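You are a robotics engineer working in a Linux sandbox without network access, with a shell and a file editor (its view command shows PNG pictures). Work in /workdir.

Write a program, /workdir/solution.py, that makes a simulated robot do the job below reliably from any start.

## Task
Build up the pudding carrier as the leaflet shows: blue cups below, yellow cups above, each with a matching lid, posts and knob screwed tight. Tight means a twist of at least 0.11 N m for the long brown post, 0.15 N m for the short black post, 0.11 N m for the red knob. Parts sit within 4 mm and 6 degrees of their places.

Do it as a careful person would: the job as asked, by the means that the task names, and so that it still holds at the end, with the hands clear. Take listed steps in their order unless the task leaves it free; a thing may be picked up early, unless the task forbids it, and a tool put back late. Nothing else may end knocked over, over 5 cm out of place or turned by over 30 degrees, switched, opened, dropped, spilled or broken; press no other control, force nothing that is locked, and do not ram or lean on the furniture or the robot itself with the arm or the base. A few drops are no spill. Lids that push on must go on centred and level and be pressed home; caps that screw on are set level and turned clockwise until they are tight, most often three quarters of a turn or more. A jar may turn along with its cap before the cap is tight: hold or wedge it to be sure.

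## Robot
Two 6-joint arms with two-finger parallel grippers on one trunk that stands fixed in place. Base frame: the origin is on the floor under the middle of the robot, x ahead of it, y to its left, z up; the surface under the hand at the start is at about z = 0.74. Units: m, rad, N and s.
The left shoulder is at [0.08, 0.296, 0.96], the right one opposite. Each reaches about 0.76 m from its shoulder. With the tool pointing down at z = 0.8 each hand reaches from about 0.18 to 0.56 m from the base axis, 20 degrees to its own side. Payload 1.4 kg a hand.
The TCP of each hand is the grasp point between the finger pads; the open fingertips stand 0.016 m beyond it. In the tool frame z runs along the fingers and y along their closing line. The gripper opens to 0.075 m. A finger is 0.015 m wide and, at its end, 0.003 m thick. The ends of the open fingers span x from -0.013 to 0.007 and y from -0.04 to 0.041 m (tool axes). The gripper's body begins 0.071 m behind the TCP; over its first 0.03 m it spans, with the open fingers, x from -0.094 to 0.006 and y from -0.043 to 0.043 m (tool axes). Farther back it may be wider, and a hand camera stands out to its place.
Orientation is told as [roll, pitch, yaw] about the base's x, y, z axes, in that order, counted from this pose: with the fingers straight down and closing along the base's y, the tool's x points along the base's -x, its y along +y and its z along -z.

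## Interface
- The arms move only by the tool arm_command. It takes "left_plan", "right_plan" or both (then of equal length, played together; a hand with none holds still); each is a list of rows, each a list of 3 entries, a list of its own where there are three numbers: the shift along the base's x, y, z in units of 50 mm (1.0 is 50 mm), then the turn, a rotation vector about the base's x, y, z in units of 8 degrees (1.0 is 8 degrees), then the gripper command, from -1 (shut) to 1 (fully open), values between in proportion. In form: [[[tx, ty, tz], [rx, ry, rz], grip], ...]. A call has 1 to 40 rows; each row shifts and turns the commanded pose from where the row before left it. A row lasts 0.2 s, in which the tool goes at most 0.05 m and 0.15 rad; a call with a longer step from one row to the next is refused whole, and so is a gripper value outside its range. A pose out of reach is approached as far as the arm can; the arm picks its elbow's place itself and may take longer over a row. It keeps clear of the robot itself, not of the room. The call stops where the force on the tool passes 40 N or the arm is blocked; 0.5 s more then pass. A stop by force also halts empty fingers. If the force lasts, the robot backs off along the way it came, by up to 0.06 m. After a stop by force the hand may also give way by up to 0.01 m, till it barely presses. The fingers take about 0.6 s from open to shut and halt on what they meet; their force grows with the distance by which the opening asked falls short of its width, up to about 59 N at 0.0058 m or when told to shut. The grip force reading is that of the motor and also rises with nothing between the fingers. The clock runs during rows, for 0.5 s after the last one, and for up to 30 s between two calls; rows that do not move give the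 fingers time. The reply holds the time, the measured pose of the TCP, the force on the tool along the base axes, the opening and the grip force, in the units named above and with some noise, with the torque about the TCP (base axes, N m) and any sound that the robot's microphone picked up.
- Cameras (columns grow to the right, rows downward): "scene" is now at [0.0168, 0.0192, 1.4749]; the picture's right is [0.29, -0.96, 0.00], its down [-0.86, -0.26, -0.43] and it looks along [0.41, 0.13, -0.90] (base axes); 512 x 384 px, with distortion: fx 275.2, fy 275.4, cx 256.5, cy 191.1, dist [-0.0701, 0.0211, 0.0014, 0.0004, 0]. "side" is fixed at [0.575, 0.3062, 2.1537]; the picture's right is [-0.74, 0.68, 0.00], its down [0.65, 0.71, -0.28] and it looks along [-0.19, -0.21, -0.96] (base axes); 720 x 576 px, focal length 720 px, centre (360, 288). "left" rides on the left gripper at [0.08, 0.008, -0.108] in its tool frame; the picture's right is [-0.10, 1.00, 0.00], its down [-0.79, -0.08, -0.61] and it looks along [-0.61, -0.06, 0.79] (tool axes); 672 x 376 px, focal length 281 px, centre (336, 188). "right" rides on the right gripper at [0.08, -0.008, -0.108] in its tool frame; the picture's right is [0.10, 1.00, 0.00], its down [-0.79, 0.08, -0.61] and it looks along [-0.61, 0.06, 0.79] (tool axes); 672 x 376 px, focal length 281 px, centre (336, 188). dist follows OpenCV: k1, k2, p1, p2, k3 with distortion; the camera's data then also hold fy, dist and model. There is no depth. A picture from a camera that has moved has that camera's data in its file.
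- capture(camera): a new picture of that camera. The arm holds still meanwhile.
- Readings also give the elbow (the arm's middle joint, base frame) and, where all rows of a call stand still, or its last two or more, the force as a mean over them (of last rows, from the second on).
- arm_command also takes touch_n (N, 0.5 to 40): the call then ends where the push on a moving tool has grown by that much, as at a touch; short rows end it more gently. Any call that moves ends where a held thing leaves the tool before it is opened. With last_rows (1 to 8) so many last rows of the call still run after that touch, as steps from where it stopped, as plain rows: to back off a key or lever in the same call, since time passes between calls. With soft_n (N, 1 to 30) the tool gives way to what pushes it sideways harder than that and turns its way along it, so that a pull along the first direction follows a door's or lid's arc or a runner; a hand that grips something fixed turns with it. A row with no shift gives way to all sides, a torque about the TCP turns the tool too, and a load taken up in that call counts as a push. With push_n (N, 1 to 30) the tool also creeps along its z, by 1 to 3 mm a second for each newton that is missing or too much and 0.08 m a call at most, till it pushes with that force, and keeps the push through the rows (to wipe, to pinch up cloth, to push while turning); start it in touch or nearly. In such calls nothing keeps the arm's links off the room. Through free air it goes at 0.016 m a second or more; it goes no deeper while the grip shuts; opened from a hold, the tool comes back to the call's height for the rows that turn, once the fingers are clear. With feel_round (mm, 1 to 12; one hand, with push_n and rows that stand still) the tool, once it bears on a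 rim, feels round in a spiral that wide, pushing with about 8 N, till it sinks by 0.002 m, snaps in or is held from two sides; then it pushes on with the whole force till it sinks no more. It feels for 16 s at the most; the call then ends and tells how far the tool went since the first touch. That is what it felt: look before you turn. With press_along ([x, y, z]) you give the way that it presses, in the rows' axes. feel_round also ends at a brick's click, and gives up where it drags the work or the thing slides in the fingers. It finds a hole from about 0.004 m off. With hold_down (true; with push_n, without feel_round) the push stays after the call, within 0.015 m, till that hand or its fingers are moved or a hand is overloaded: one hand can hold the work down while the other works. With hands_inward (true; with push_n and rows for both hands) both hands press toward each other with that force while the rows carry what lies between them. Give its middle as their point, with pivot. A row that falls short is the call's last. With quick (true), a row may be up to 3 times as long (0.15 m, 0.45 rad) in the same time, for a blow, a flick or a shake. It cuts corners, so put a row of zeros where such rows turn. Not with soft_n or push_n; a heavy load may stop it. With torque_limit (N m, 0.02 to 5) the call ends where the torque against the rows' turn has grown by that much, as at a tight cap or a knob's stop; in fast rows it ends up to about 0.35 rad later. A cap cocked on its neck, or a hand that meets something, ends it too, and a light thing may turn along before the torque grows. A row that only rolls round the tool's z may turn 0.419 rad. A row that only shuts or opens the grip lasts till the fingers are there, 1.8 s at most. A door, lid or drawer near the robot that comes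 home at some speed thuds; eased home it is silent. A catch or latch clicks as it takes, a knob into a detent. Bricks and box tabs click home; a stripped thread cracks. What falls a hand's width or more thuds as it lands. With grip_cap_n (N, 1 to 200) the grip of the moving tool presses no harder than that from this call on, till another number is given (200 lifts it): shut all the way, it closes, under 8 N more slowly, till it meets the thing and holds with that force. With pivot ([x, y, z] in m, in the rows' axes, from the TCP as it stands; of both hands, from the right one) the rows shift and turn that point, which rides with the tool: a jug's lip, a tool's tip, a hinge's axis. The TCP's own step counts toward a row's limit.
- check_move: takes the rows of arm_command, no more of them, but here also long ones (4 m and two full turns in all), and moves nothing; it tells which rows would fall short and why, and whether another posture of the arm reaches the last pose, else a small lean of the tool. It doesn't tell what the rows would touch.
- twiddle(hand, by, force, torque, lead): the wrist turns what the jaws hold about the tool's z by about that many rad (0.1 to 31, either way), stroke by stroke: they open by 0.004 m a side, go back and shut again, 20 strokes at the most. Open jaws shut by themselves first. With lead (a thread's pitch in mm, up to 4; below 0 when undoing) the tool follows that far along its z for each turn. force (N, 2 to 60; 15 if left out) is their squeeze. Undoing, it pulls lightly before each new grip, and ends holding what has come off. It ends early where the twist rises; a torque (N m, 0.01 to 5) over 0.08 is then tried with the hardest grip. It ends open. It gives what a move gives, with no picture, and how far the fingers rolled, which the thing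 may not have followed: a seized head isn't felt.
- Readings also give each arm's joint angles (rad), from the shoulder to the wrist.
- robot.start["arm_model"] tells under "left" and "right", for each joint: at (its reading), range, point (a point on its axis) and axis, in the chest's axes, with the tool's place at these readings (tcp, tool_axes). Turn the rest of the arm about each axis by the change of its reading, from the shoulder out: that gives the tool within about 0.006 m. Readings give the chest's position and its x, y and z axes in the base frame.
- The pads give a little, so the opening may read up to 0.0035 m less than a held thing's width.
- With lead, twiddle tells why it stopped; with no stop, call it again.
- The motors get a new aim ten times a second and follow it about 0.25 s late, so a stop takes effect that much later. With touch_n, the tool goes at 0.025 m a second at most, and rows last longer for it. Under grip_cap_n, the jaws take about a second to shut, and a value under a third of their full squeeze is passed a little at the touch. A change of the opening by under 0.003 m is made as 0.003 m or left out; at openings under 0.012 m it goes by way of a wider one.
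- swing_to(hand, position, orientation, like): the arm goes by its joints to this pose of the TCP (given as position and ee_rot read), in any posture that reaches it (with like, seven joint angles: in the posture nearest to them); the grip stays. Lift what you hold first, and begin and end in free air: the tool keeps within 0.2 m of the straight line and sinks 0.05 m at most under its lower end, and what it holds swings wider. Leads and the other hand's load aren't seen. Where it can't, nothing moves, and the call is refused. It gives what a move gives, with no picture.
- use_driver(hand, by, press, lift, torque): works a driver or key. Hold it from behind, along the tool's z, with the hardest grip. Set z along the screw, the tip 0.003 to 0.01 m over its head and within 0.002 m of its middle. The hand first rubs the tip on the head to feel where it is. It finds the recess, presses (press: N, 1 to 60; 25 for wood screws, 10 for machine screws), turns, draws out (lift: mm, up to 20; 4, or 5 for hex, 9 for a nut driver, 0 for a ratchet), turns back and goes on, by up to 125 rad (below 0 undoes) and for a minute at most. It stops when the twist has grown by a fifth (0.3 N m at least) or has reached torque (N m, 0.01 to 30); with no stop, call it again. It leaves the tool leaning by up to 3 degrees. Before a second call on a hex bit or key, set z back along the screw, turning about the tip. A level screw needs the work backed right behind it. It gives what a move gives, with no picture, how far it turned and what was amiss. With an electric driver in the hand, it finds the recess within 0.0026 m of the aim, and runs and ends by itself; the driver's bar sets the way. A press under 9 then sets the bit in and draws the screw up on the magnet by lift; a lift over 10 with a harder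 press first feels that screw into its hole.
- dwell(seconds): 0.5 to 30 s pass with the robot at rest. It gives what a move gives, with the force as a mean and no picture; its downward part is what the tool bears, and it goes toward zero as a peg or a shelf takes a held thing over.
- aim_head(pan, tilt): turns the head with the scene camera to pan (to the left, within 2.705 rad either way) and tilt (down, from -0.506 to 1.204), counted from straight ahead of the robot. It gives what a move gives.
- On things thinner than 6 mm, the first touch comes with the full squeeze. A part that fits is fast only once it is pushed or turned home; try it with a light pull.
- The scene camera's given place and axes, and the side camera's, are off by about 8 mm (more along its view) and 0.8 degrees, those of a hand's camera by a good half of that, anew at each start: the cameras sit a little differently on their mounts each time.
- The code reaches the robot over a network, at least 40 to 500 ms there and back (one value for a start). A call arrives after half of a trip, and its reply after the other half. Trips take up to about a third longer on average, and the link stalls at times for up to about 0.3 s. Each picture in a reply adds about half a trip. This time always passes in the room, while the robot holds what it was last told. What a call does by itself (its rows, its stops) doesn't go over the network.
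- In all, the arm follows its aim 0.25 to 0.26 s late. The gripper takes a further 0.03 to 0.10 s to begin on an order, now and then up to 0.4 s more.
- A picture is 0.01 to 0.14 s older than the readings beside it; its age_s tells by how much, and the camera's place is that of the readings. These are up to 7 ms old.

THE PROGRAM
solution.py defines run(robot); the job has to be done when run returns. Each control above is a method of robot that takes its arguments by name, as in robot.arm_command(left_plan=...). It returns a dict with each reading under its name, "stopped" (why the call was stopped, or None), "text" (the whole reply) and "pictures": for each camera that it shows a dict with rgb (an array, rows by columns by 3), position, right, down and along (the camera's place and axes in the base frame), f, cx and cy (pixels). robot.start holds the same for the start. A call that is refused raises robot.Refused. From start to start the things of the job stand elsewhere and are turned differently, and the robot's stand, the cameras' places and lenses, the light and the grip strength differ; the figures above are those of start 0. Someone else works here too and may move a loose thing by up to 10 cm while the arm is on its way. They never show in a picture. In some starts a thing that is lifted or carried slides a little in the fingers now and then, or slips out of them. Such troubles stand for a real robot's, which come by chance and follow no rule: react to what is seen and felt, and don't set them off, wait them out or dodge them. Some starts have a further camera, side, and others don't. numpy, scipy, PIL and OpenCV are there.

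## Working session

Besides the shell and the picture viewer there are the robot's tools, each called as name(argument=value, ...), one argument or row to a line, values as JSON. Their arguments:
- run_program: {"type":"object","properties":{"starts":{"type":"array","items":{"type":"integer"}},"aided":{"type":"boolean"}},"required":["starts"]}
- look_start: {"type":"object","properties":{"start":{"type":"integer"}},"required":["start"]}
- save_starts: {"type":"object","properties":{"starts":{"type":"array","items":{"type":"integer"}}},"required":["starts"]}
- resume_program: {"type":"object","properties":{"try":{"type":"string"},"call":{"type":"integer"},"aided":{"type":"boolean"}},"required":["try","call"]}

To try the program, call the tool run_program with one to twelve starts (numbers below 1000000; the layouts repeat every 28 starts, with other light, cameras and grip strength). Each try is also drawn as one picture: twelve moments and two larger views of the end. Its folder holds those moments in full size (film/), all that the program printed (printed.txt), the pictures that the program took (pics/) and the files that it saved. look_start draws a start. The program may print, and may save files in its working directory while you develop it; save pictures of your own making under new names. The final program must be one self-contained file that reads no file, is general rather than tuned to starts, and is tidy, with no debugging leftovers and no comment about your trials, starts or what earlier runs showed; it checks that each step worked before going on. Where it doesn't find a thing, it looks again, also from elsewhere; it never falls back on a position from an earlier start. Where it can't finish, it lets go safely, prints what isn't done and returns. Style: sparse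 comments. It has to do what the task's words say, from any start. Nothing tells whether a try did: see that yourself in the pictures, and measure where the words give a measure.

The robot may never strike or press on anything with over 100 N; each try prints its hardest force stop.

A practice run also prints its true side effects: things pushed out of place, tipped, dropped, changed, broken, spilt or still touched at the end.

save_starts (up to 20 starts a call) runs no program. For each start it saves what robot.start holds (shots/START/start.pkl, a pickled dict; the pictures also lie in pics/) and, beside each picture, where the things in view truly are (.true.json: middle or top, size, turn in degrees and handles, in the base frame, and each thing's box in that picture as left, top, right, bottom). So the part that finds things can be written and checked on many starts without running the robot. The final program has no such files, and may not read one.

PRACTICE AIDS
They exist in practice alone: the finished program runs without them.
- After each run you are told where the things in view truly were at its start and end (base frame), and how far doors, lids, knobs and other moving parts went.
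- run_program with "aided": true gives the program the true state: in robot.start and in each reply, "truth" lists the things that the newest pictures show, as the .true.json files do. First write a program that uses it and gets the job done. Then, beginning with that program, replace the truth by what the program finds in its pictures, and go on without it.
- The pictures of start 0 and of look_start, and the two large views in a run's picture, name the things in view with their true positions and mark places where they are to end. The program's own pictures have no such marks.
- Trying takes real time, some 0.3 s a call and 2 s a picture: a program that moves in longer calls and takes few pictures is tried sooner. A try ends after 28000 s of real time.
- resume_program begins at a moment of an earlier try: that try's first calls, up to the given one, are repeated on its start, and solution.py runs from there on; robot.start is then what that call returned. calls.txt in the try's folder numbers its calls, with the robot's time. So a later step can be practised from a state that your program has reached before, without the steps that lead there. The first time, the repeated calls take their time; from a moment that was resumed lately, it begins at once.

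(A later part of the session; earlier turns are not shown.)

```bash
cd /workdir && python m.py 027_start116 2 1 343 345 373 375 377 379 381 402 && cat src/world.py
```

```text
from see import *

STAND = np.array([(-0.2, -0.43, 0.8), (0.162, 0.43, 0.865)])
BOARD_FROM_BASE = np.array([(-0.181, -0.381, -0.05), (0.141, 0.381, 0)])
WORK_AREA = np.array([(0.12, -0.64, 0.72), (0.82, 0.64, 0.93)])
DEGREE = np.pi / 180

# How a joint's true angle differs from its reading (mrad, mean and spread): an offset, sag per N m,
# backlash by the last direction, wind-up per 10 mrad of lag, and a part that drifts as the arm moves.
BEND_MEAN = np.array([[0, 0, 0, -20, 0, 0], [0, 0.8, 0, 5.5, 10, 0], [-1, -0.1, -0.2, -0.3, -0.7, -0.5],
                      [-3, -0.4, -0.2, -0.1, -1, -0.3], [0] * 6]) / 1000
BEND_SPREAD = np.array([[20, 20, 20, 45, 30, 30], [0, 1.2, 1.5, 5, 6, 3], [1] * 6, [2, 1, 1, 1, 1, 1], [1, 1, 1, 1.5, 1.5, 1.5]]) / 1000


def spread_of(shift, turn):
    return np.diag(np.r_[np.ones(3) * shift, np.ones(3) * turn] ** 2)


def tilt_of(T):
    return np.arccos(np.clip(T[..., 2, 2], -1, 1))


class Node:
    """An estimated pose T, in the room or riding on a parent, with six slots in the filter's state."""

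    def __init__(self, T, slot, parent=None):
        self.T, self.slot, self.parent = T, slot, parent

    @property
    def pose(self):
        return self.T if self.parent is None else self.parent.pose @ self.T

    def twists(self, size):
        J = np.zeros((6, size)) if self.parent is None else self.parent.twists(size)
        J[:, self.slot] = adjoint(self.pose)
        return J


class Thing(Node):
    def __init__(self, kind, T, slot):
        super().__init__(T, slot)
        self.kind, self.shape = kind, kind.shape
        self.sightings, self.misses, self.seen_at, self.settled, self.fit = 0, 0, -1, False, None
        self.taken_from, self.held_width = None, None

    @property
    def placed(self):
        return isinstance(self.parent, Thing)

    @property
    def held(self):
        return isinstance(self.parent, ArmModel)

    @property
    def in_carrier(self):
        return self.placed or self.kind.name == "base"

    @property
    def loose(self):
        return not (self.in_carrier or self.held)

    @property
    def middle(self):
        return apply(self.pose, self.shape.middle)


class ArmModel:
    """Where an arm truly is, given its readings."""

    def __init__(self, hand, world):
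        self.hand, self.bend, self.slot = hand, BEND_MEAN.copy(), world.allot(np.diag(BEND_SPREAD.ravel() ** 2))
        self.shoulder = pose(None, (0.06, 0.3 * SIDE[hand], SHOULDER_Z))
        self.root = Node(self.shoulder, world.allot(spread_of(0.006, 0.009)))
        self.camera = Node(camera_mount(hand), world.allot(spread_of([0.003, 0.003, 0.006], 0.006)), self)
        self.q, self.way, self.lag, self.width = None, np.zeros(6), np.zeros(6), 0.075

    @property
    def placement(self):
        return self.root.T @ inv(self.shoulder)

    @property
    def pose(self):
        return self.tool

    def joints(self, T):
        """The readings at which the tool truly has the poses T, and the room to the joints' limits."""
        return ik(self.hand, inv(self.placement) @ T, self.error)

    def tools(self, q):
        return self.placement @ fk(self.hand, q + self.error)

    @contextlib.contextmanager
    def posed(self, q):
        """Takes the arm as being at other readings for a while."""
        now, self.q = self.q, q
        try:
            self.refresh()
            yield
        finally:
            self.q = now
            self.refresh()

    def refresh(self):
        self.load = np.array([np.ones(6), gravity_torques(self.hand, self.q), self.way, 100 * np.clip(self.lag, -0.02, 0.02), np.ones(6)])
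        self.error = (self.bend * self.load).sum(0)
        points, axes, T = chain(self.hand, self.q + self.error)
        self.points, self.axes, self.tool = apply(self.placement, points), axes @ self.root.T[:3, :3].T, self.placement @ T

    def twists(self, size):
        J = self.root.twists(size)
        J[:, self.slot] = np.tile(np.c_[np.cross(self.points, self.axes), self.axes].T, len(self.load)) * self.load.ravel()
        return J

    def blocks(self):
        ends = apply(self.placement, link_ends(self.hand, self.q + self.error))
        links = [(Block(rod(a, b, r + 0.008)), np.eye(4)) for a, b, r in zip(ends, ends[1:], LINK_RADII)]
        return hand_blocks(self.tool, self.width), links


class World:
    """One Kalman filter over the arms' errors, the cameras' mounts and the poses of all things."""

    def __init__(self):
        self.P, self.things, self.spare, self.lenses, self.clock = np.zeros((0, 0)), [], [], {}, 0
        self.arms = {hand: ArmModel(hand, self) for hand in SIDE}
        self.head, self.head_given = Node(np.eye(4), self.allot(spread_of(0.008, 0.012))), np.eye(4)
        self.stand, self.home, self.slab = STAND.copy(), np.r_[WORK_AREA.mean(0)[:2], BOARD], None

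    @property
    def board(self):
        return self.home + BOARD_FROM_BASE

    def find_board(self):
        """The base stands at its place on the board at first."""
        for base in self.of("base"):
            self.home = np.r_[base.pose[:2, 3], BOARD]
            self.slab = Slab(*self.board)

    def allot(self, spread):
        if self.spare:
            slot = self.spare.pop()
            self.P[slot], self.P[:, slot] = 0, 0
        else:
            slot = slice(len(self.P), len(self.P) + len(spread))
            self.P = np.pad(self.P, (0, len(spread)))
        self.P[slot, slot] = spread
        return slot

    def of(self, name):
        return [t for t in self.things if t.kind.name == name]

    def forget(self, thing):
        self.things.remove(thing)
        self.spare.append(thing.slot)

    def loosen(self, node, shift, turn):
        self.P[node.slot, node.slot] += spread_of(shift, turn)

    def spread(self, node, frame=None):
        """The covariance of a node's pose in its own axes, relative to another node or to the room."""
        A = self.relative(node, frame)
        return A @ self.P @ A.T

    def relative(self, node, frame):
        J = node.twists(len(self.P)) - (0 if frame is None else frame.twists(len(self.P)))
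        return adjoint(inv(node.pose)) @ J

    def hand_over(self, thing, parent):
        """Lets a thing ride on an arm or on another thing, or with None stand in the room."""
        T, F = thing.pose, np.eye(len(self.P))
        F[thing.slot] = self.relative(thing, parent)
        self.P = F @ self.P @ F.T
        thing.parent, thing.T, thing.settled = parent, T if parent is None else inv(parent.pose) @ T, False

    def move_arm(self, hand, q, lag, width):
        arm = self.arms[hand]
        if arm.q is not None:
            step = q - arm.q
            arm.way = np.clip(arm.way + np.sign(step) * np.maximum(np.abs(step) - 0.002, 0) / 0.002, -1, 1)
            keep = np.exp(-np.linalg.norm(step) / 0.6 - np.minimum(np.abs(step), 0.02) * 2)
            drift = slice(arm.slot.stop - 6, arm.slot.stop)
            arm.bend[-1] *= keep
            self.P[drift] *= keep[:, None]
            self.P[:, drift] *= keep
            self.P[drift, drift] += np.diag((1 - keep ** 2) * BEND_SPREAD[-1] ** 2)
        arm.q, arm.lag, arm.width = q, lag, width
        arm.refresh()

    def shift(self, dx):
        for arm in self.arms.values():
            arm.bend += dx[arm.slot].reshape(arm.bend.shape)
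        for node in [self.head, *self.things, *(n for arm in self.arms.values() for n in (arm.root, arm.camera))]:
            node.T = nudged(node.T, dx[node.slot])
        for arm in self.arms.values():
            arm.refresh()

    def measure(self, node, frame, T, H, g=0, noise=0):
        """Takes in that node has the pose T in frame, with information H, pull g and an added covariance."""
        total = np.zeros(len(self.P))
        for _ in range(3):
            A = self.relative(node, frame)
            gain = self.P @ A.T @ np.linalg.inv(np.eye(6) + H @ (A @ self.P @ A.T + noise))
            expected = node.pose if frame is None else inv(frame.pose) @ node.pose
            step = gain @ (g + H @ (between(expected, T) + A @ total)) - total
            self.shift(step)
            total += step
            if np.abs(step).max() < 0.004:
                break
        self.P -= gain @ H @ A @ self.P
        self.P = (self.P + self.P.T) / 2

    def pin(self, node, frame, T, spreads):
        """Takes in that node is at T in frame, as far as the six spreads tell; its turn about its own axis stays."""
        now = node.pose if frame is None else inv(frame.pose) @ node.pose
        turn = inv(T) @ now
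        self.measure(node, frame, T @ pose(rot(2, np.arctan2(turn[1, 0], turn[0, 0]))), np.diag(np.power(spreads, -2.0)))

    def settle(self, thing):
        """A thing that stands nearly upright and nearly on the board or table does so exactly."""
        T, spread = thing.pose, np.sqrt(np.diag(self.spread(thing)))
        level = min((BOARD, TABLE), key=lambda z: abs(z - T[2, 3]))
        sure = spread[2] < 0.003 and spread[3:5].max() < 4 * DEGREE
        if sure and tilt_of(T) < 5 * DEGREE and abs(T[2, 3] - level) < 0.0035:
            self.pin(thing, None, pose(None, (*T[:2, 3], level)), [1, 1, 0.0006, 0.006, 0.006, 9])
            thing.settled = True

    def open_view(self, name, picture):
        if name not in self.lenses:
            self.lenses[name] = Lens(picture)
        view = View(picture, self.lenses[name], self.arms[name].camera if name in SIDE else self.head)
        if name in SIDE:
            arm = self.arms[name]
            if np.trace(self.P[arm.camera.slot, arm.camera.slot][:3, :3]) > 0.002 ** 2:
                self.find_mount(view, arm)
        else:
            step = inv(self.head_given) @ given_camera(picture)
            self.head.T, self.head_given = self.head.T @ step, given_camera(picture)
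            turn = np.linalg.norm(log_rot(step[:3, :3]))
            self.loosen(self.head, 0.0003 + 0.005 * min(turn, 1), 0.0005 + 0.008 * min(turn, 1))
        back = inv(view.camera.pose)
        view.add_cover([(Block(box(*self.stand.T)), back)], 4)
        for hand, arm in self.arms.items():
            own, links = ([(block, back @ T) for block, T in blocks] for blocks in arm.blocks())
            if hand == name:
                view.add_cover(own[:len(FINGER_BLOCKS) + 2], 2)
            else:
                view.add_cover(own + links, 3)
        return view

    def find_mount(self, view, arm):
        """Measures how a camera sits on its hand from the outline of the fingers."""
        prior = inv(arm.camera.T)
        edges = view.finger_edges(arm.width, prior)
        shifts = box(*(np.arange(-n, n + 1, 2) for n in (10, 10, 16))) / 1000
        uv, dark = view.lens.pixels(apply(prior, edges.X) + shifts[:, None]), cv2.GaussianBlur(view.planes[DARK], (0, 0), 1.5)
        step = np.clip(sample(dark, uv - 3 * edges.normal) - sample(dark, uv + 3 * edges.normal), -0.4, 0.4)
        fingers = Node(np.eye(4), slice(0, 0), arm)
        fingers.twists = arm.twists
        fit = view.fit(lambda T: view.finger_edges(arm.width, T), prior, self.spread(fingers, arm.camera), (6, 4, 3, 2, 2),
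                       shifted(prior, shifts[step.mean(1).argmax()]))
        if fit and fit.share > 0.5:
            self.measure(fingers, arm.camera, fit.T, fit.H / 4, fit.g / 4, spread_of(0.0005, 0.002))

    def find_stand(self, view):
        """Measures where the grey top of the robot's stand ends, as the things are placed."""
        x, y = np.mgrid[-0.025:0.025:0.0005, -0.15:0.15:0.005]
        X = apply(inv(view.camera.pose), np.stack([STAND[1, 0] + x, y, STAND[1, 2] + 0 * x], -1))
        rgb = sample(cv2.GaussianBlur(view.rgb, (0, 0), 1), view.lens.pixels(X))
        rise = np.median(np.gradient(np.log((rgb[..., 0] + 8) / (rgb[..., 2] + 8)), axis=0), 1)
        first = (rise > 0.4 * rise.max()).argmax()
        self.stand[1, 0] = STAND[1, 0] + x[first + rise[first:first + 10].argmax(), 0]

    def others(self, view, thing, T):
        """What else may overlap with a thing at T in the picture, as (shape, pose in the camera's frame)."""
        back, middle = inv(view.camera.pose), apply(T, thing.shape.middle)
        beside = self.slab and box_distance(apply(view.camera.pose, middle) * (1, 1, 0) + TABLE * UP, *self.board) > 0.005
        out = [(self.slab, back)] if beside else []
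        for other in self.things:
            there = apply(back, other.middle)
            apart = np.arccos(np.clip(unit(middle) @ unit(there), -1, 1))
            size = thing.shape.reach / np.linalg.norm(middle) + other.shape.reach / np.linalg.norm(there)
            if other is not thing and apart < 1.3 * size + 0.05:
                out.append((other.shape, back @ other.pose))
        return out

    @staticmethod
    def view_noise(view, thing, T):
        """What a single view can't tell about a pose however many edges it shows, in the thing's own axes."""
        shape, blur = thing.shape, 0.003 if thing.parent is view.camera.parent is not None else 0.001
        middle = apply(T, shape.middle)
        far, sight = np.linalg.norm(middle), unit(middle) @ T[:3, :3]
        noise = spread_of(0.0001 + 0.0009 * far, 0.0007 * far / shape.reach + 0.001)
        noise[:3, :3] += np.outer(sight, sight) * (0.002 * far + blur * far ** 2 / shape.reach) ** 2
        lever = adjoint(pose(None, shape.middle))
        return lever @ noise @ lever.T

    def attempt(self, view, thing, prior, spread, start=None):
        """Fits a thing in a view from a prior pose in the camera's frame; the fit gets a score from 0 to 1."""
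        shape, T = thing.shape, prior if start is None else start
        far = max(np.linalg.norm(apply(T, shape.middle)), 0.05)
        doubt = view.lens.f[0] / far * np.sqrt(np.trace(spread[:3, :3]) + shape.reach ** 2 * np.trace(spread[3:5, 3:5]))
        size = view.lens.f[0] * shape.radius / far
        if start is None and doubt > 6:
            T = view.slide(shape, T, min(3 * doubt, 70))[0]
        spans = [s for s in (12, 8, 5, 3) if s <= max(3, min(3 * doubt, 0.3 * size + 2))] + [2, 2]
        others = self.others(view, thing, T)
        fit = view.fit(lambda T: view.edges(shape, T, others), prior, spread + self.view_noise(view, thing, T), spans, T)
        if fit:
            fit.likeness = 0.75 if thing.parent else view.likeness(thing.kind, fit.T, others)
            fit.score, fit.size = 0.65 * fit.share + 0.35 * fit.likeness, size
        return fit

    def accept(self, view, thing, fit):
        self.measure(thing, view.camera, fit.T, fit.H / 3, fit.g / 3, self.view_noise(view, thing, fit.T))
        if fit.size > 12 and fit.count > 25:
            thing.sightings, thing.misses, thing.seen_at, thing.fit = thing.sightings + 1, 0, self.clock, fit
        if thing.loose and not thing.settled:
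            self.settle(thing)

    def showing(self, view, thing):
        """The share of a thing's outline that the view should show."""
        T = inv(view.camera.pose) @ thing.pose
        middle = apply(T, thing.shape.middle)
        if middle[2] < 0.03 or not view.lens.inside(view.lens.pixels(middle), -view.lens.f[0] * thing.shape.reach / middle[2]):
            return 0.0
        X = apply(T, thing.shape.contours(inv(T)[:3, 3], 0.006)[:, :3])
        free = view.free(view.lens.pixels(X), X[:, 2]) & (X[:, 2] > 0.03)
        return (free & (cast_all(self.others(view, thing, T), X / np.maximum(X[:, 2:], 1e-3))[0] > X[:, 2] - 0.002)).mean()

    def track(self, view, thing):
        """Follows a known thing in a view. One that has plainly gone from its place is forgotten."""
        showing = self.showing(view, thing)
        if showing < (0.12 if thing.kind.folds else 0.3):
            return
        prior = inv(view.camera.pose) @ thing.pose
        spread = self.spread(thing, view.camera)
        fit = self.attempt(view, thing, prior, spread)
        score = fit.score if fit else 0
        if not (thing.sightings or thing.kind.folds or thing.parent):
            if fit and fit.size > 12 and showing > 0.55:
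                view.doubtful.append((thing, score, fit.likeness))
            return
        wide = self.leeway(thing)
        if score < 0.72 and wide.any() and (fit is None or fit.size > 12):
            second = self.attempt(view, thing, prior, spread + wide)
            if second and second.count > 25 and second.score > max(score + 0.12, 0.62):
                self.P[thing.slot, thing.slot] += wide
                fit, score, thing.settled = second, second.score, thing.settled and thing.placed
        if fit and fit.size > 12 and thing.loose and "lid" in thing.kind.name and tilt_of(thing.pose) > 10 * DEGREE:
            fit = self.try_flip(view, thing, fit)
            score = fit.score
        if score > 0.55:
            self.accept(view, thing, fit)
        elif showing > 0.55 and thing.loose:
            view.doubtful.append((thing, score, view.likeness(thing.kind, prior, self.others(view, thing, prior))))
        elif showing > 0.55 and fit and fit.size > 12:
            thing.misses += 1

    def try_flip(self, view, lid, fit):
        """A lid has much the same outline either way up; turns it over if that fits the view better."""
        flipped = self.attempt(view, lid, fit.T @ LID_FLIP, spread_of(0.002, 0.05), fit.T @ LID_FLIP)
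        if not flipped or flipped.score < max(fit.score + 0.03, 0.6) or flipped.share * flipped.count < fit.share * fit.count:
            return fit
        F = np.eye(len(self.P))
        F[lid.slot, lid.slot] = adjoint(LID_FLIP)
        self.P, lid.T = F @ self.P @ F.T, lid.T @ LID_FLIP
        self.loosen(lid, 0.001, 0.03)
        return flipped

    @staticmethod
    def leeway(thing):
        """How far a thing may have moved unnoticed."""
        if thing.kind.name == "base":
            return spread_of([0.005, 0.005, 0], [0, 0, 8 * DEGREE])
        if thing.placed and thing.settled:
            return spread_of(0.0005, [3 * DEGREE, 3 * DEGREE, 8 * DEGREE]) * bool(thing.kind.folds)
        return spread_of(0.005, 8 * DEGREE)

    def levels(self, view, uv):
        """The heights at which a thing seen at a pixel may rest: by the board, or on the carrier."""
        camera, out = view.camera.pose, [(TABLE + BOARD) / 2]
        ray = camera[:3, :3] @ view.lens.rays(uv)
        for thing in self.things:
            top = apply(thing.pose, (0, 0, thing.shape.ledge))
            spot = camera[:3, 3] + ray * (top[2] + 0.015 - camera[2, 3]) / ray[2]
            if thing.in_carrier and np.hypot(*(spot - top)[:2]) < thing.shape.radius + 0.015 and np.abs(np.subtract(out, top[2])).min() > 0.01:
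                out.append(top[2])
        return out

    def guesses(self, view, kind, uv, level):
        """The ways in which a thing may rest at a pixel, as (pose, spread, lean)."""
        camera = view.camera.pose
        ray, out = camera[:3, :3] @ view.lens.rays(uv), []
        for rest in kind.rests:
            if rest == 0:
                lean = 0.05 if level < BOARD else 0.15
                ways = [(rot(2, a), 0.004) for a in np.arange(4 if kind.folds else 1) * np.pi / 6]
                spread = spread_of([0.03, 0.03, 0.006], [lean, lean, 0.3 * bool(kind.folds)])
            else:
                ways = [(rot(2, a) @ rot(1, rest), 0.001) for a in np.arange(12 if rest < 3 else 1) * np.pi / 6]
                spread = spread_of([0.03, 0.03, 0.006], [0.2, 0.2, 0])
            for R, above in ways:
                height = level + above - kind.shape.lowest(rest) + R[2] @ kind.shape.middle
                middle = camera[:3, 3] + ray * (height - camera[2, 3]) / ray[2]
                T, S = pose(R, middle - R @ kind.shape.middle), spread.copy()
                S[:3, :3] = R.T @ S[:3, :3] @ R
                lever = adjoint(pose(None, kind.shape.middle))
                out.append((T, lever @ S @ lever.T, rest))
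        return out

    def identify(self, view, kinds, uv):
        """The best explanation of a patch of paint: (fit, thing, spread) or None."""
        back, tries, free = inv(view.camera.pose), [], self.unexplained(view, kinds[0].paint)
        planes = {p: np.where(free, plane, np.minimum(plane, 0.4)) for p, plane in view.planes.items()}
        J = view.camera.twists(len(self.P))
        unsure = J @ self.P @ J.T
        for level, kind in itertools.product(self.levels(view, uv), kinds):
            ranked = []
            for T, spread, rest in self.guesses(view, kind, uv, level):
                span = view.lens.f[0] * kind.shape.reach / max(apply(back @ T, kind.shape.middle)[2], 0.05) * 0.7
                start, score = view.slide(kind.shape, back @ T, span, planes)
                ranked.append((score, rest, level, Thing(kind, T, None), spread, start))
            ranked.sort(key=lambda r: -r[0])
            tries += [r for r in ranked if r[1] == 0][:2] + [r for r in ranked if r[1] > 0][:4]
        best = None
        for _, rest, level, thing, spread, start in sorted(tries, key=lambda r: r[1] > 0):
            A = adjoint(inv(thing.T))
            fit = self.attempt(view, thing, back @ thing.T, spread + A @ unsure @ A.T, start)
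            if fit and fit.count > 14:
                there = view.camera.pose @ fit.T
                low = there[2, 3] + thing.shape.lowest(tilt_of(there))
                fit.rank = fit.score + 0.05 * np.log(fit.count) + 0.02 * (rest == 0) - 0.05 * (rest > 2)
                fit.rank -= 20 * max(abs(low - level) - 0.018, 0) + 0.5 * max(abs(tilt_of(there) - rest) - 0.25, 0)
                if best is None or fit.rank > best[0].rank:
                    best = fit, thing, spread
                if fit.score > 0.9 and fit.size > 14:
                    break
        return best if best and best[0].score > 0.62 and best[0].likeness > 0.45 and best[0].rank > 0.78 else None

    def chart(self, view):
        """Notes where the pixels of a view lie on the table and which paint each should show, -1 where a loose thing is."""
        camera = view.camera.pose
        rays = view.lens.grid @ camera[:3, :3].T.astype(np.float32)
        view.depth = (0.765 - camera[2, 3]) / np.minimum(rays[..., 2], -1e-3)
        view.spots = camera[:3, 3].astype(np.float32) + rays * view.depth[..., None]
        view.expected, nearest = np.zeros(view.cover[::2, ::2].shape, int), np.full(view.cover[::2, ::2].shape, np.inf)
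        for thing in self.things:
            T = inv(camera) @ thing.pose
            if apply(T, thing.shape.middle)[2] > 0.02:
                window = tuple(slice(s.start // 2, (s.stop + 1) // 2) for s in view.lens.window(apply(T, thing.shape.hull)))
                rays = view.lens.grid[::2, ::2][window]
                depth, paint, _ = (a.reshape(rays.shape[:2]) for a in cast_all([(thing.shape, T)], rays.reshape(-1, 3)))
                view.expected[window] = np.where(depth < nearest[window], paint if thing.in_carrier else -1, view.expected[window])
                nearest[window] = np.minimum(nearest[window], depth)

    @staticmethod
    def unexplained(view, paint):
        """The pixels where nothing that is known accounts for a paint."""
        known = cv2.dilate(np.isin(view.expected, (-1, paint)).astype(np.uint8), np.ones((3, 3))).repeat(2, 0).repeat(2, 1)
        return (known[:view.cover.shape[0], :view.cover.shape[1]] == 0) & (view.cover > 8)

    def suspects(self, view, kind):
        """The pixels where a thing of some kind is looked for: all if one is lacking, else those near the hand
        to which one that is out of sight may have been moved."""
        inside = ((view.spots > WORK_AREA[0]) & (view.spots < WORK_AREA[1])).all(-1) & (view.depth < 1.1)
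        if kind in self.wanted() and not (kind.folds and self.of(kind.name)):
            return inside
        strays = [t for t in self.of(kind.name) if t.loose and t.seen_at < self.clock
                  and np.linalg.norm(t.middle - view.camera.pose[:3, 3]) < 0.4 and self.showing(view, t) < 0.3]
        near = [((view.spots - t.middle.astype(np.float32)) ** 2).sum(-1) < 0.13 ** 2 for t in strays]
        return inside & (view.depth < 0.3) & np.any(near, 0)

    def discover(self, view):
        self.chart(view)
        for paint in dict.fromkeys(kind.paint for kind in KINDS.values()):
            areas = {kind: self.suspects(view, kind) for kind in KINDS.values() if kind.paint == paint}
            group, fresh, failures = [kind for kind in areas if areas[kind].any()], np.any(list(areas.values()), 0), 0
            while failures < 3 and fresh.any():
                size = max(int(min(kind.shape.radius for kind in group) * view.lens.f[0] / np.median(view.depth[fresh])), 2)
                mask = ((view.planes[paint] > 0.5) & fresh & self.unexplained(view, paint)).astype(np.float32)
                dense = cv2.blur(cv2.blur(mask, (size + 1,) * 2), (size + 1,) * 2) * mask
                y, x = np.unravel_index(dense.argmax(), dense.shape)
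                if dense[y, x] < 0.25:
                    break
                found = self.identify(view, [kind for kind in areas if kind in group or not kind.folds], np.array([x, y], float))
                if found and self.admit(view, *found):
                    self.chart(view)
                else:
                    failures += 1
                fresh &= np.hypot(*np.ogrid[-y:fresh.shape[0] - y, -x:fresh.shape[1] - x]) > (0.5 if found else 1.3) * size

    def admit(self, view, fit, thing, spread):
        middle = apply(view.camera.pose @ fit.T, thing.shape.middle)
        if box_distance(middle, *WORK_AREA) > 0 or any(t.shape.distance(apply(inv(t.pose), middle)) < 0.004 for t in self.things):
            return False
        if thing.kind.name == "base":
            thing.T, spread = pose(thing.T[:3, :3], (*thing.T[:2, 3], BOARD)), spread_of([0.03, 0.03, 1e-4], [1e-4, 1e-4, 0.3])
        kin = [t for t in self.of(thing.kind.name) if t.sightings > 1]
        strays = [t for t in kin if t.loose and t.seen_at < self.clock and np.linalg.norm(t.middle - middle) < 0.13]
        if len(kin) >= thing.kind.count and strays and fit.size > 12:
            self.forget(min(strays, key=lambda t: np.linalg.norm(t.middle - middle)))
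        thing.slot = self.allot(spread)
        self.things.append(thing)
        self.accept(view, thing, fit)
        return True

    def wanted(self):
        """The kinds of which fewer things are known for sure than there are."""
        return [kind for kind in KINDS.values() if sum(t.sightings > 1 for t in self.of(kind.name)) < kind.count]

    def observe(self, name, picture, only=None):
        self.clock += 1
        view = self.open_view(name, picture)
        eye = view.camera.pose[:3, 3]
        things = [t for t in self.things if only is None or t in only]
        for thing in sorted(things, key=lambda t: (t.kind.name != "base", not t.placed, np.linalg.norm(t.middle - eye) / t.shape.radius)):
            self.track(view, thing)
        for thing, score, likeness in view.doubtful:
            if thing in self.things:
                self.reconsider(view, thing, score, likeness)
        if only is None:
            self.discover(view)
        return view

    def reconsider(self, view, thing, score, likeness):
        """A thing doesn't look as expected: it lies another way, or it has gone."""
        self.things.remove(thing)
        kinds = [kind for kind in KINDS.values() if kind.paint == thing.kind.paint and kind.name != "base"]
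        self.chart(view)
        found = self.identify(view, kinds, view.lens.pixels(apply(inv(view.camera.pose), thing.middle)))
        if (found and found[0].size > 12 and self.admit(view, *found)) or likeness < 0.1 or thing.sightings == 0 and score < 0.4:
            self.spare.append(thing.slot)
        else:
            self.things.append(thing)
```

View /workdir/v/m.png

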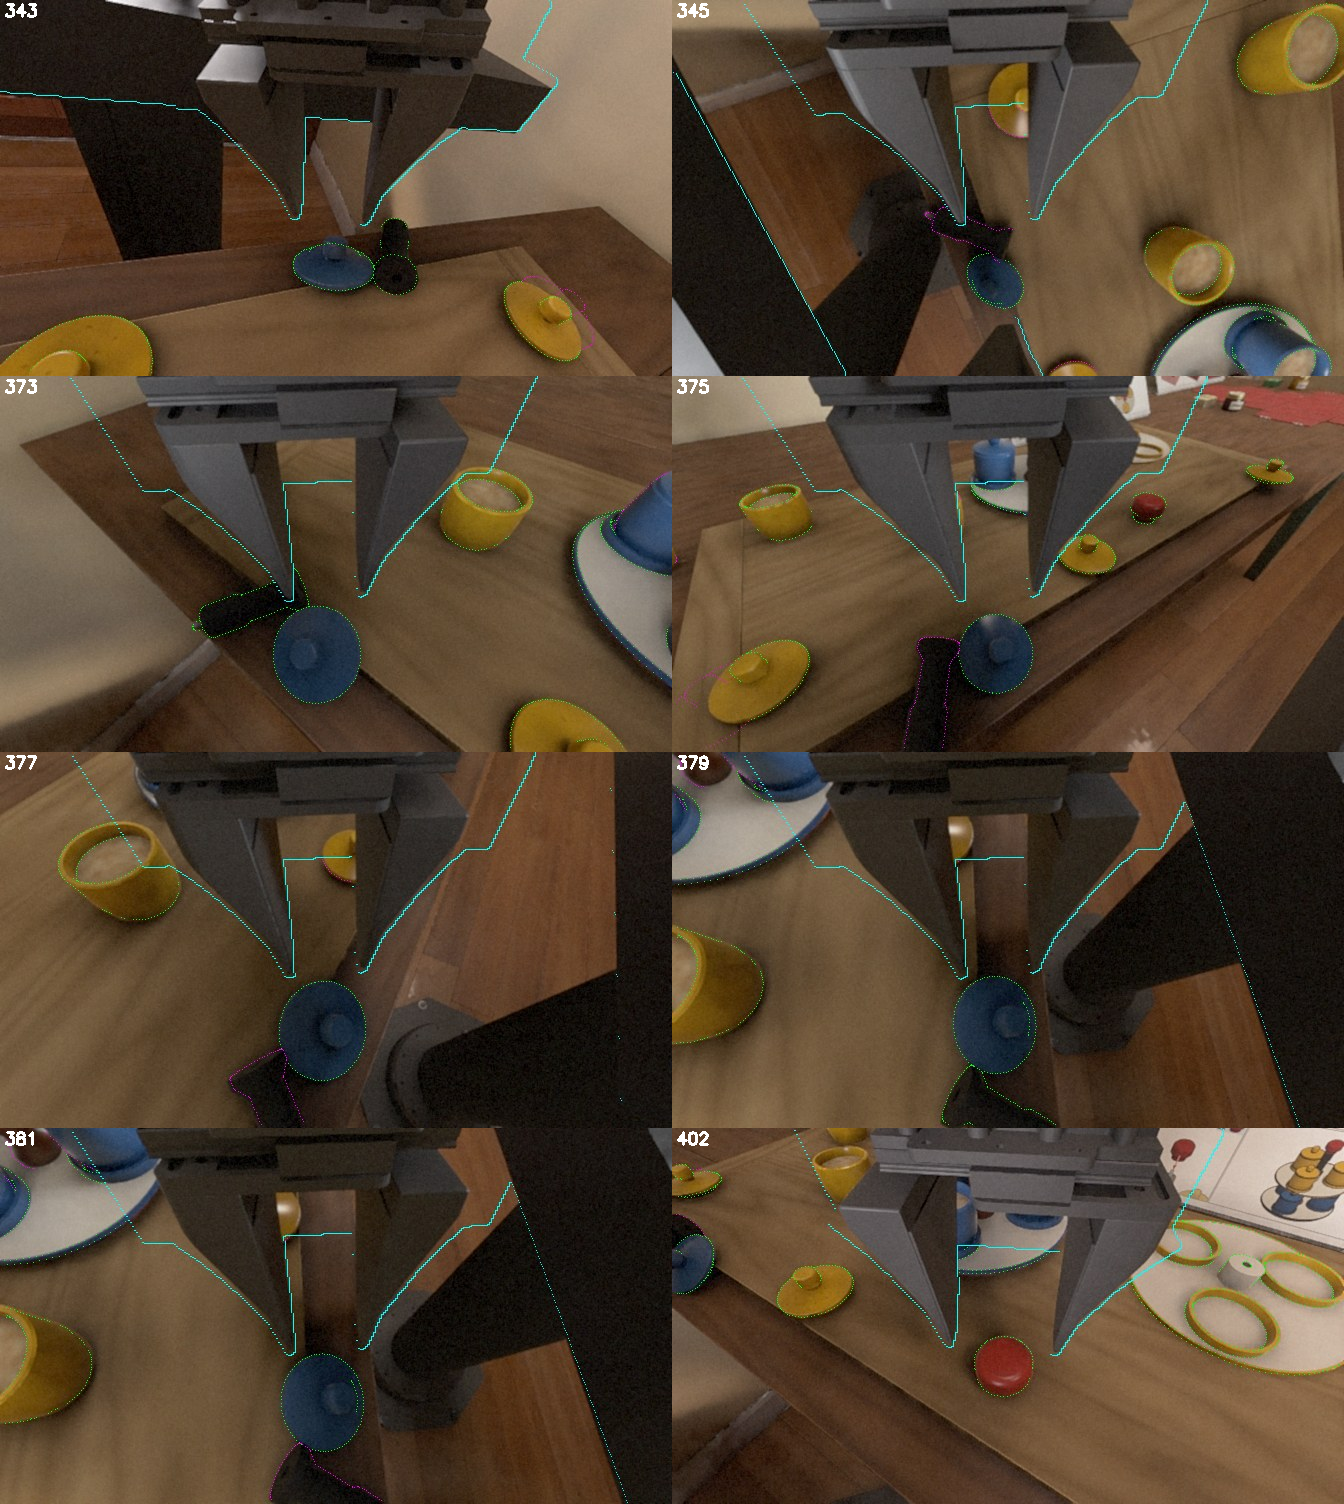

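```bash
cd /workdir && cat t_rp.py t_gh.py; cat src/dev.py src/devlog.py src/devview.py; cat src/parts.py
```

```text
# replay the first calls of a logged run through solution.py, to see that it gives the same commands
import sys; sys.path.insert(0,'src')
from devlog import *
import solution
L=[r for r in readlog('runs/'+sys.argv[1]) if not r[0].startswith('note')]; N=int(sys.argv[2])
class Stop(BaseException): pass
def dec(d): return {**d,'pictures':{c:pic(p) for c,p in d.get('pictures',{}).items()}}
class R:
    Refused=KeyError; start=dec(L[0][2]); n=0
    def __getattr__(s,name):
        def f(**kw):
            s.n+=1; a,k,rep=L[s.n]
            ok=a==name and k.keys()==kw.keys() and all(np.shape(x:=[np.r_[r[0],r[1],r[2]] for r in k[key]])==np.shape(y:=[np.r_[r[0],r[1],r[2]] for r in kw[key]]) and np.allclose(x,y,atol=2e-2) for key in k if 'plan' in key)
            if not ok or s.n>=N: print('stop at',s.n,a,name,ok); raise Stop
            return dec(rep)
        return f
try: solution.run(R())
except Stop: pass
# replay a dev run's survey, listing the things of a kind after each picture
import sys; sys.path.insert(0,'src')
from dev import *; import job
run,N,kind=sys.argv[1],int(sys.argv[2]),sys.argv[3]
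L=[r for r in readlog('runs/'+run) if not r[0].startswith('note')]
W=World()
from move import *
def dec(d): return {**d,'pictures':{c:pic(p) for c,p in d.get('pictures',{}).items()}}
class Stop(BaseException): pass
last=[None]
class R:
    Refused=KeyError; start=dec(L[0][2]); n=0
    def note(s,*a,**k): pass
    def checkpoint(s,*a): pass
    def stroke(s,*a): pass
    def drawn(s,W,view):
        cur=[(id(t)%997,t.middle.round(3).tolist(),round(np.degrees(tilt_of(t.pose))),t.sightings,round(float(t.fit.score),2) if t.fit else 0) for t in W.of(kind)]
        key=[(c[0],min(c[3],2)) for c in cur]
        if key!=last[0]: print(s.n,cur)
        last[0]=key
    def __getattr__(s,name):
        def f(**kw):
            s.n+=1; a,k,rep=L[s.n]
            if a!=name or s.n>=N: print('stop at',s.n,a,name); raise Stop
            return dec(rep)
        return f
import look; look.say=job.say=lambda *a:None
try: job.run(R())
except Stop: pass
import os, json, traceback
from devview import *
import devview
class Dev(Logged):
    t=0
    def __init__(s,robot):
        super().__init__(robot); devview.CLOCK[0]=s; os.makedirs('o',exist_ok=True); s.truth=None
    def put(s,name,kw,rep):
        s.t=rep.get('time_s',s.t); s.truth=rep.get('truth') or getattr(s,'truth',None); super().put(name,kw,rep)
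    def drawn(s,W,view):
        cv2.imwrite('o/%04d.jpg'%s.n,overlay(W,view),[cv2.IMWRITE_JPEG_QUALITY,88])
    def checkpoint(s,job,tag=''):
        job.robot=None
        for d in job.drives.values(): d.robot=None
        P=job.planner; keep=P.grips,P.skins; P.grips=P.skins=None; L=job.world.lenses; job.world.lenses={}
        pickle.dump(job,open('cp_%04d.pkl'%s.n,'wb')); P.grips,P.skins=keep; job.world.lenses=L
        s.attach(job); say('checkpoint',tag)
    def attach(s,job):
        job.robot=s
        for d in job.drives.values(): d.robot=s
    def restore(s,run,n):
        job=pickle.load(open('/workdir/runs/%s/cp_%04d.pkl'%(run,n),'rb')); s.n=n; s.attach(job)
        P=type(job.planner)(job.world); job.planner.grips,job.planner.skins=P.grips,P.skins
        for t in job.world.things: t.kind=KINDS[t.kind.name]; t.shape=t.kind.shape
        return job
    def report(s,W):
        if s.truth:
            out,extra=compare(W,s.truth)
            say('truth:',' '.join('%s %s'%(n[:2]+n.split()[-1][:1],'MISSING' if d is None else '(%.0f %.0f %.0f %.0f)%d'%(*d,tl,b.sightings)) for n,d,tl,t,b in out),'extra',[(t.kind.name,t.middle.round(2).tolist(),t.sightings) for t in extra])
    def yaws(s):
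        return [next((int(t['yaw']) for t in s.truth or [] if k in t['name']),None) for k in ('long','tier','short','knob')]
    def stroke(s,J,S,limit,reached,stopped,reply):
        h=S.drive.hand; b=J.base.pose; tier=[t for t in J.world.of('tier') if t.placed]
        say('  stroke %.2f %5.1f %4.0f %s Tz %.2f F %.0f'%(limit,reached/DEGREE,S.turned/DEGREE,'trip' if stopped and 'torque' in stopped else stopped,reply[h+'_torque'][2],reply[h+'_grip_force']),s.yaws(),'z %.1f'%(S.thing.T[2,3]*1000),'base',(b[:2,3]-J.world.home[:2])*1000,'%.1f'%(np.arctan2(b[1,0],b[0,0])/DEGREE),*['tier %.1f'%((between(b,t.pose)[5]/DEGREE+60)%120-60) for t in tier])
import pickle, time, cv2, numpy as np
class Logged:
    def __init__(s, robot):
        s.r=robot; s.start=robot.start; s.Refused=robot.Refused; s.f=open('log.pkl','wb'); s.n=0
        s.put('start',{},robot.start)
    def put(s,name,kw,rep):
        d=dict(rep)
        d['pictures']={c:{**p,'rgb':cv2.imencode('.png',p['rgb'])[1]} for c,p in rep.get('pictures',{}).items()}
        pickle.dump((name,kw,d),s.f); s.f.flush()
    def note(s,tag,**kw):
        pickle.dump(('note:'+tag,kw,{}),s.f); s.f.flush()
    def __getattr__(s,name):
        def f(**kw):
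            s.n+=1
            rep=getattr(s.r,name)(**kw); s.put(name,kw,rep); return rep
        return f
def readlog(path):
    if not path.endswith('.pkl'): path+='/log.pkl'
    out=[]
    with open(path,'rb') as f:
        while True:
            try: out.append(pickle.load(f))
            except EOFError: break
    return out
def pic(p):
    return {**p,'rgb':cv2.imdecode(p['rgb'],1)} if p['rgb'].ndim<3 else p
from world import *
from devlog import *
def overlay(W,view,s=1,gamma=.7,things=None):
    im=cv2.resize((255*(view.rgb[...,::-1]/255)**gamma).astype(np.uint8),None,fx=s,fy=s,interpolation=cv2.INTER_CUBIC)
    c=cv2.resize((view.cover<8).astype(np.uint8),im.shape[1::-1],interpolation=cv2.INTER_NEAREST); im[(c!=cv2.erode(c,np.ones((2,2))))]=(255,255,0)
    back=inv(view.camera.pose)
    for t in things or W.things:
        T=back@t.pose
        if apply(T,t.shape.middle)[2]<.03: continue
        e=view.edges(t.shape,T,W.others(view,t,T))
        for u in e.uv:
            x,y=np.round((u+.5)*s-.5).astype(int); im[y:y+1+(s>1.5),x:x+1+(s>1.5)]=(0,255,0) if t.seen_at==W.clock else (255,0,255)
    return im[::-1,::-1].copy() if view.rgb.shape[1]==672 else im
NAMES={'blue cup lid':'blue lid','yellow cup lid':'yellow lid','blue pudding cup':'blue cup','yellow pudding cup':'yellow cup','long brown post':'long post','short black post':'short post','red knob':'knob','upper tier':'tier'}
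def compare(W,truth):
    out=[];used=set()
    for t in truth:
        n=NAMES.get(t['name']); c=np.array(t['centre']); L=W.of(n)
        b=min(L,key=lambda x:np.linalg.norm(x.middle-c)) if L else None
        if b is None or np.linalg.norm(b.middle-c)>.04: out.append((n,None,None,t,None)); continue
        used.add(b); out.append((n,(b.middle-c)*1000,np.degrees(tilt_of(b.pose))-t['tilt'],t,b))
    return out,[t for t in W.things if t not in used and t.kind.name!='base']
def feed(W,rep,cmd=None):
    for h in SIDE:
        q=ik(h,read_pose(rep,h))[0]; lag=ik(h,cmd[h])[0]-q if cmd and h in cmd else np.zeros(6)
        W.move_arm(h,q,lag,rep[h+'_grip_width'])
CLOCK=[None]
def say(*a):
    def f(x):
        if isinstance(x,np.ndarray): return np.array2string(x,precision=3 if np.abs(x).max()<2 and x.size==3 else 1,suppress_small=True,max_line_width=200)
        if isinstance(x,(float,np.floating)): return '%.2f'%x
        return str(x)
    r=CLOCK[0]
    with open('dev.txt','a') as o: print(('%d|%.0f'%(r.n,r.t) if r else ''),*map(f,a),file=o)
from geo import *

TABLE, BOARD = 0.74, 0.754
RING_CENTRES = [53.9 * np.array([np.cos(a), np.sin(a)]) for a in np.radians([180, 60, -60])]


def turned(*runs):
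    """A solid about the shape's axis, from runs of a paint followed by profile points."""
    return (0, 0), [(r, z, run[0]) for run in runs for r, z in run[1:]]


def rings(paint, z, height):
    return [(c, [(30.35, z, paint), (30.35, z + height, paint), (27.8, z + height, paint), (26, z, paint)]) for c in RING_CENTRES]


def cup_shape(paint):
    return Shape(turned([paint, (0, 0), (22, 0), (24.7, 6), (27, 14), (27.4, 41), (26.7, 42), (24.7, 42), (24, 41)],
                        [PUDDING, (23.8, 33), (0, 33)]))


def lid_shape(paint):
    return Shape(turned([paint, (0, 0), (18, 0), (22, 6), (27.4, 6), (27.4, 8.2), (5.7, 13),
                         (5.7, 15.3), (7.9, 16.3), (7.9, 24.5), (6.4, 26), (0, 26)]))


BASE = Shape(turned([NOTHING, (0, 0), (80, 0)], [BLUE, (80, 10.4), (88.5, 10.4), (88.5, 13)], [WHITE, (86.8, 13)],
                    [STEEL, (3, 13), (3, 23), (1.5, 25), (0, 25)]), *rings(BLUE, 13, 6.5))
TIER = Shape(turned([YELLOW, (0, 0), (88, 0), (88, 3)], [WHITE, (87.6, 3), (13, 3), (13, 20)], [NOTHING, (3.5, 20), (3.5, 5), (0, 5)]),
             *rings(YELLOW, 3, 6))
LONG_POST = Shape(turned([BROWN, (0, 0), (14, 0), (14, 5), (9, 11.7), (9, 46), (12.4, 50), (12.4, 72)],
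                         [STEEL, (3, 72), (3, 102), (1.5, 104), (0, 104)]))
SHORT_POST = Shape(turned([BLACK, (0, 0), (14, 0), (14, 5), (9, 12), (9, 38), (11, 42), (11, 64)],
                          [STEEL, (3, 64), (3, 74), (1.5, 76), (0, 76)]))
KNOB = Shape(turned([RED, (0, 0), (12, 0), (12, 8), (17.6, 11.5), (17.7, 23), (16.3, 25.6), (0, 25.6)]))
LID_FLIP = pose(rot(0, np.pi), (0, 0, 0.0142))


class Kind:
    """leans: how its axis may lean (degrees) on a flat top; perches: how else it may be found, as across an edge;
    flops: leans from which it rights itself; bands: (low, high, width) in mm where it may be held, the best first;
    force: how hard; folds: its symmetry, 0 if round."""

    def __init__(self, name, shape, paint, count, weight, leans, perches, bands, force, folds=0, flops=()):
        self.name, self.shape, self.paint, self.count, self.weight = name, shape, paint, count, weight
        self.leans, self.rests, self.releases = (np.radians([*leans, *more]) for more in ((), perches, flops))
        self.bands, self.force, self.folds = np.array(bands) / 1000, force, folds


KINDS = {kind.name: kind for kind in [
    Kind("base", BASE, WHITE, 1, 0, [0], [], [], 0, folds=3),
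    Kind("tier", TIER, WHITE, 1, 2.6, [0], [], [(13, 17, 26)], 35, folds=3),
    Kind("long post", LONG_POST, BROWN, 1, 0.2, [0, 91], [78, 104], [(55, 67, 25), (19, 39, 18)], 25),
    Kind("short post", SHORT_POST, BLACK, 1, 0.2, [0, 93], [80, 108], [(47, 59, 22), (19, 31, 18)], 25),
    Kind("knob", KNOB, RED, 1, 0.1, [0, 63, 90], [180], [(14.5, 19.5, 35.5), (3, 5, 24)], 20),
    Kind("blue cup", cup_shape(BLUE), BLUE, 3, 1.3, [0, 88], [27, 180], [(20, 38, 55)], 30),
    Kind("yellow cup", cup_shape(YELLOW), YELLOW, 3, 1.3, [0, 88], [27, 180], [(20, 38, 55)], 30),
    Kind("blue lid", lid_shape(BLUE), BLUE, 3, 0.1, [0], [36, 145], [(19, 23, 16), (6.5, 7.5, 55)], 15, flops=[35, 60]),
    Kind("yellow lid", lid_shape(YELLOW), YELLOW, 3, 0.1, [0], [36, 145], [(19, 23, 16), (6.5, 7.5, 55)], 15, flops=[35, 60])]}
```

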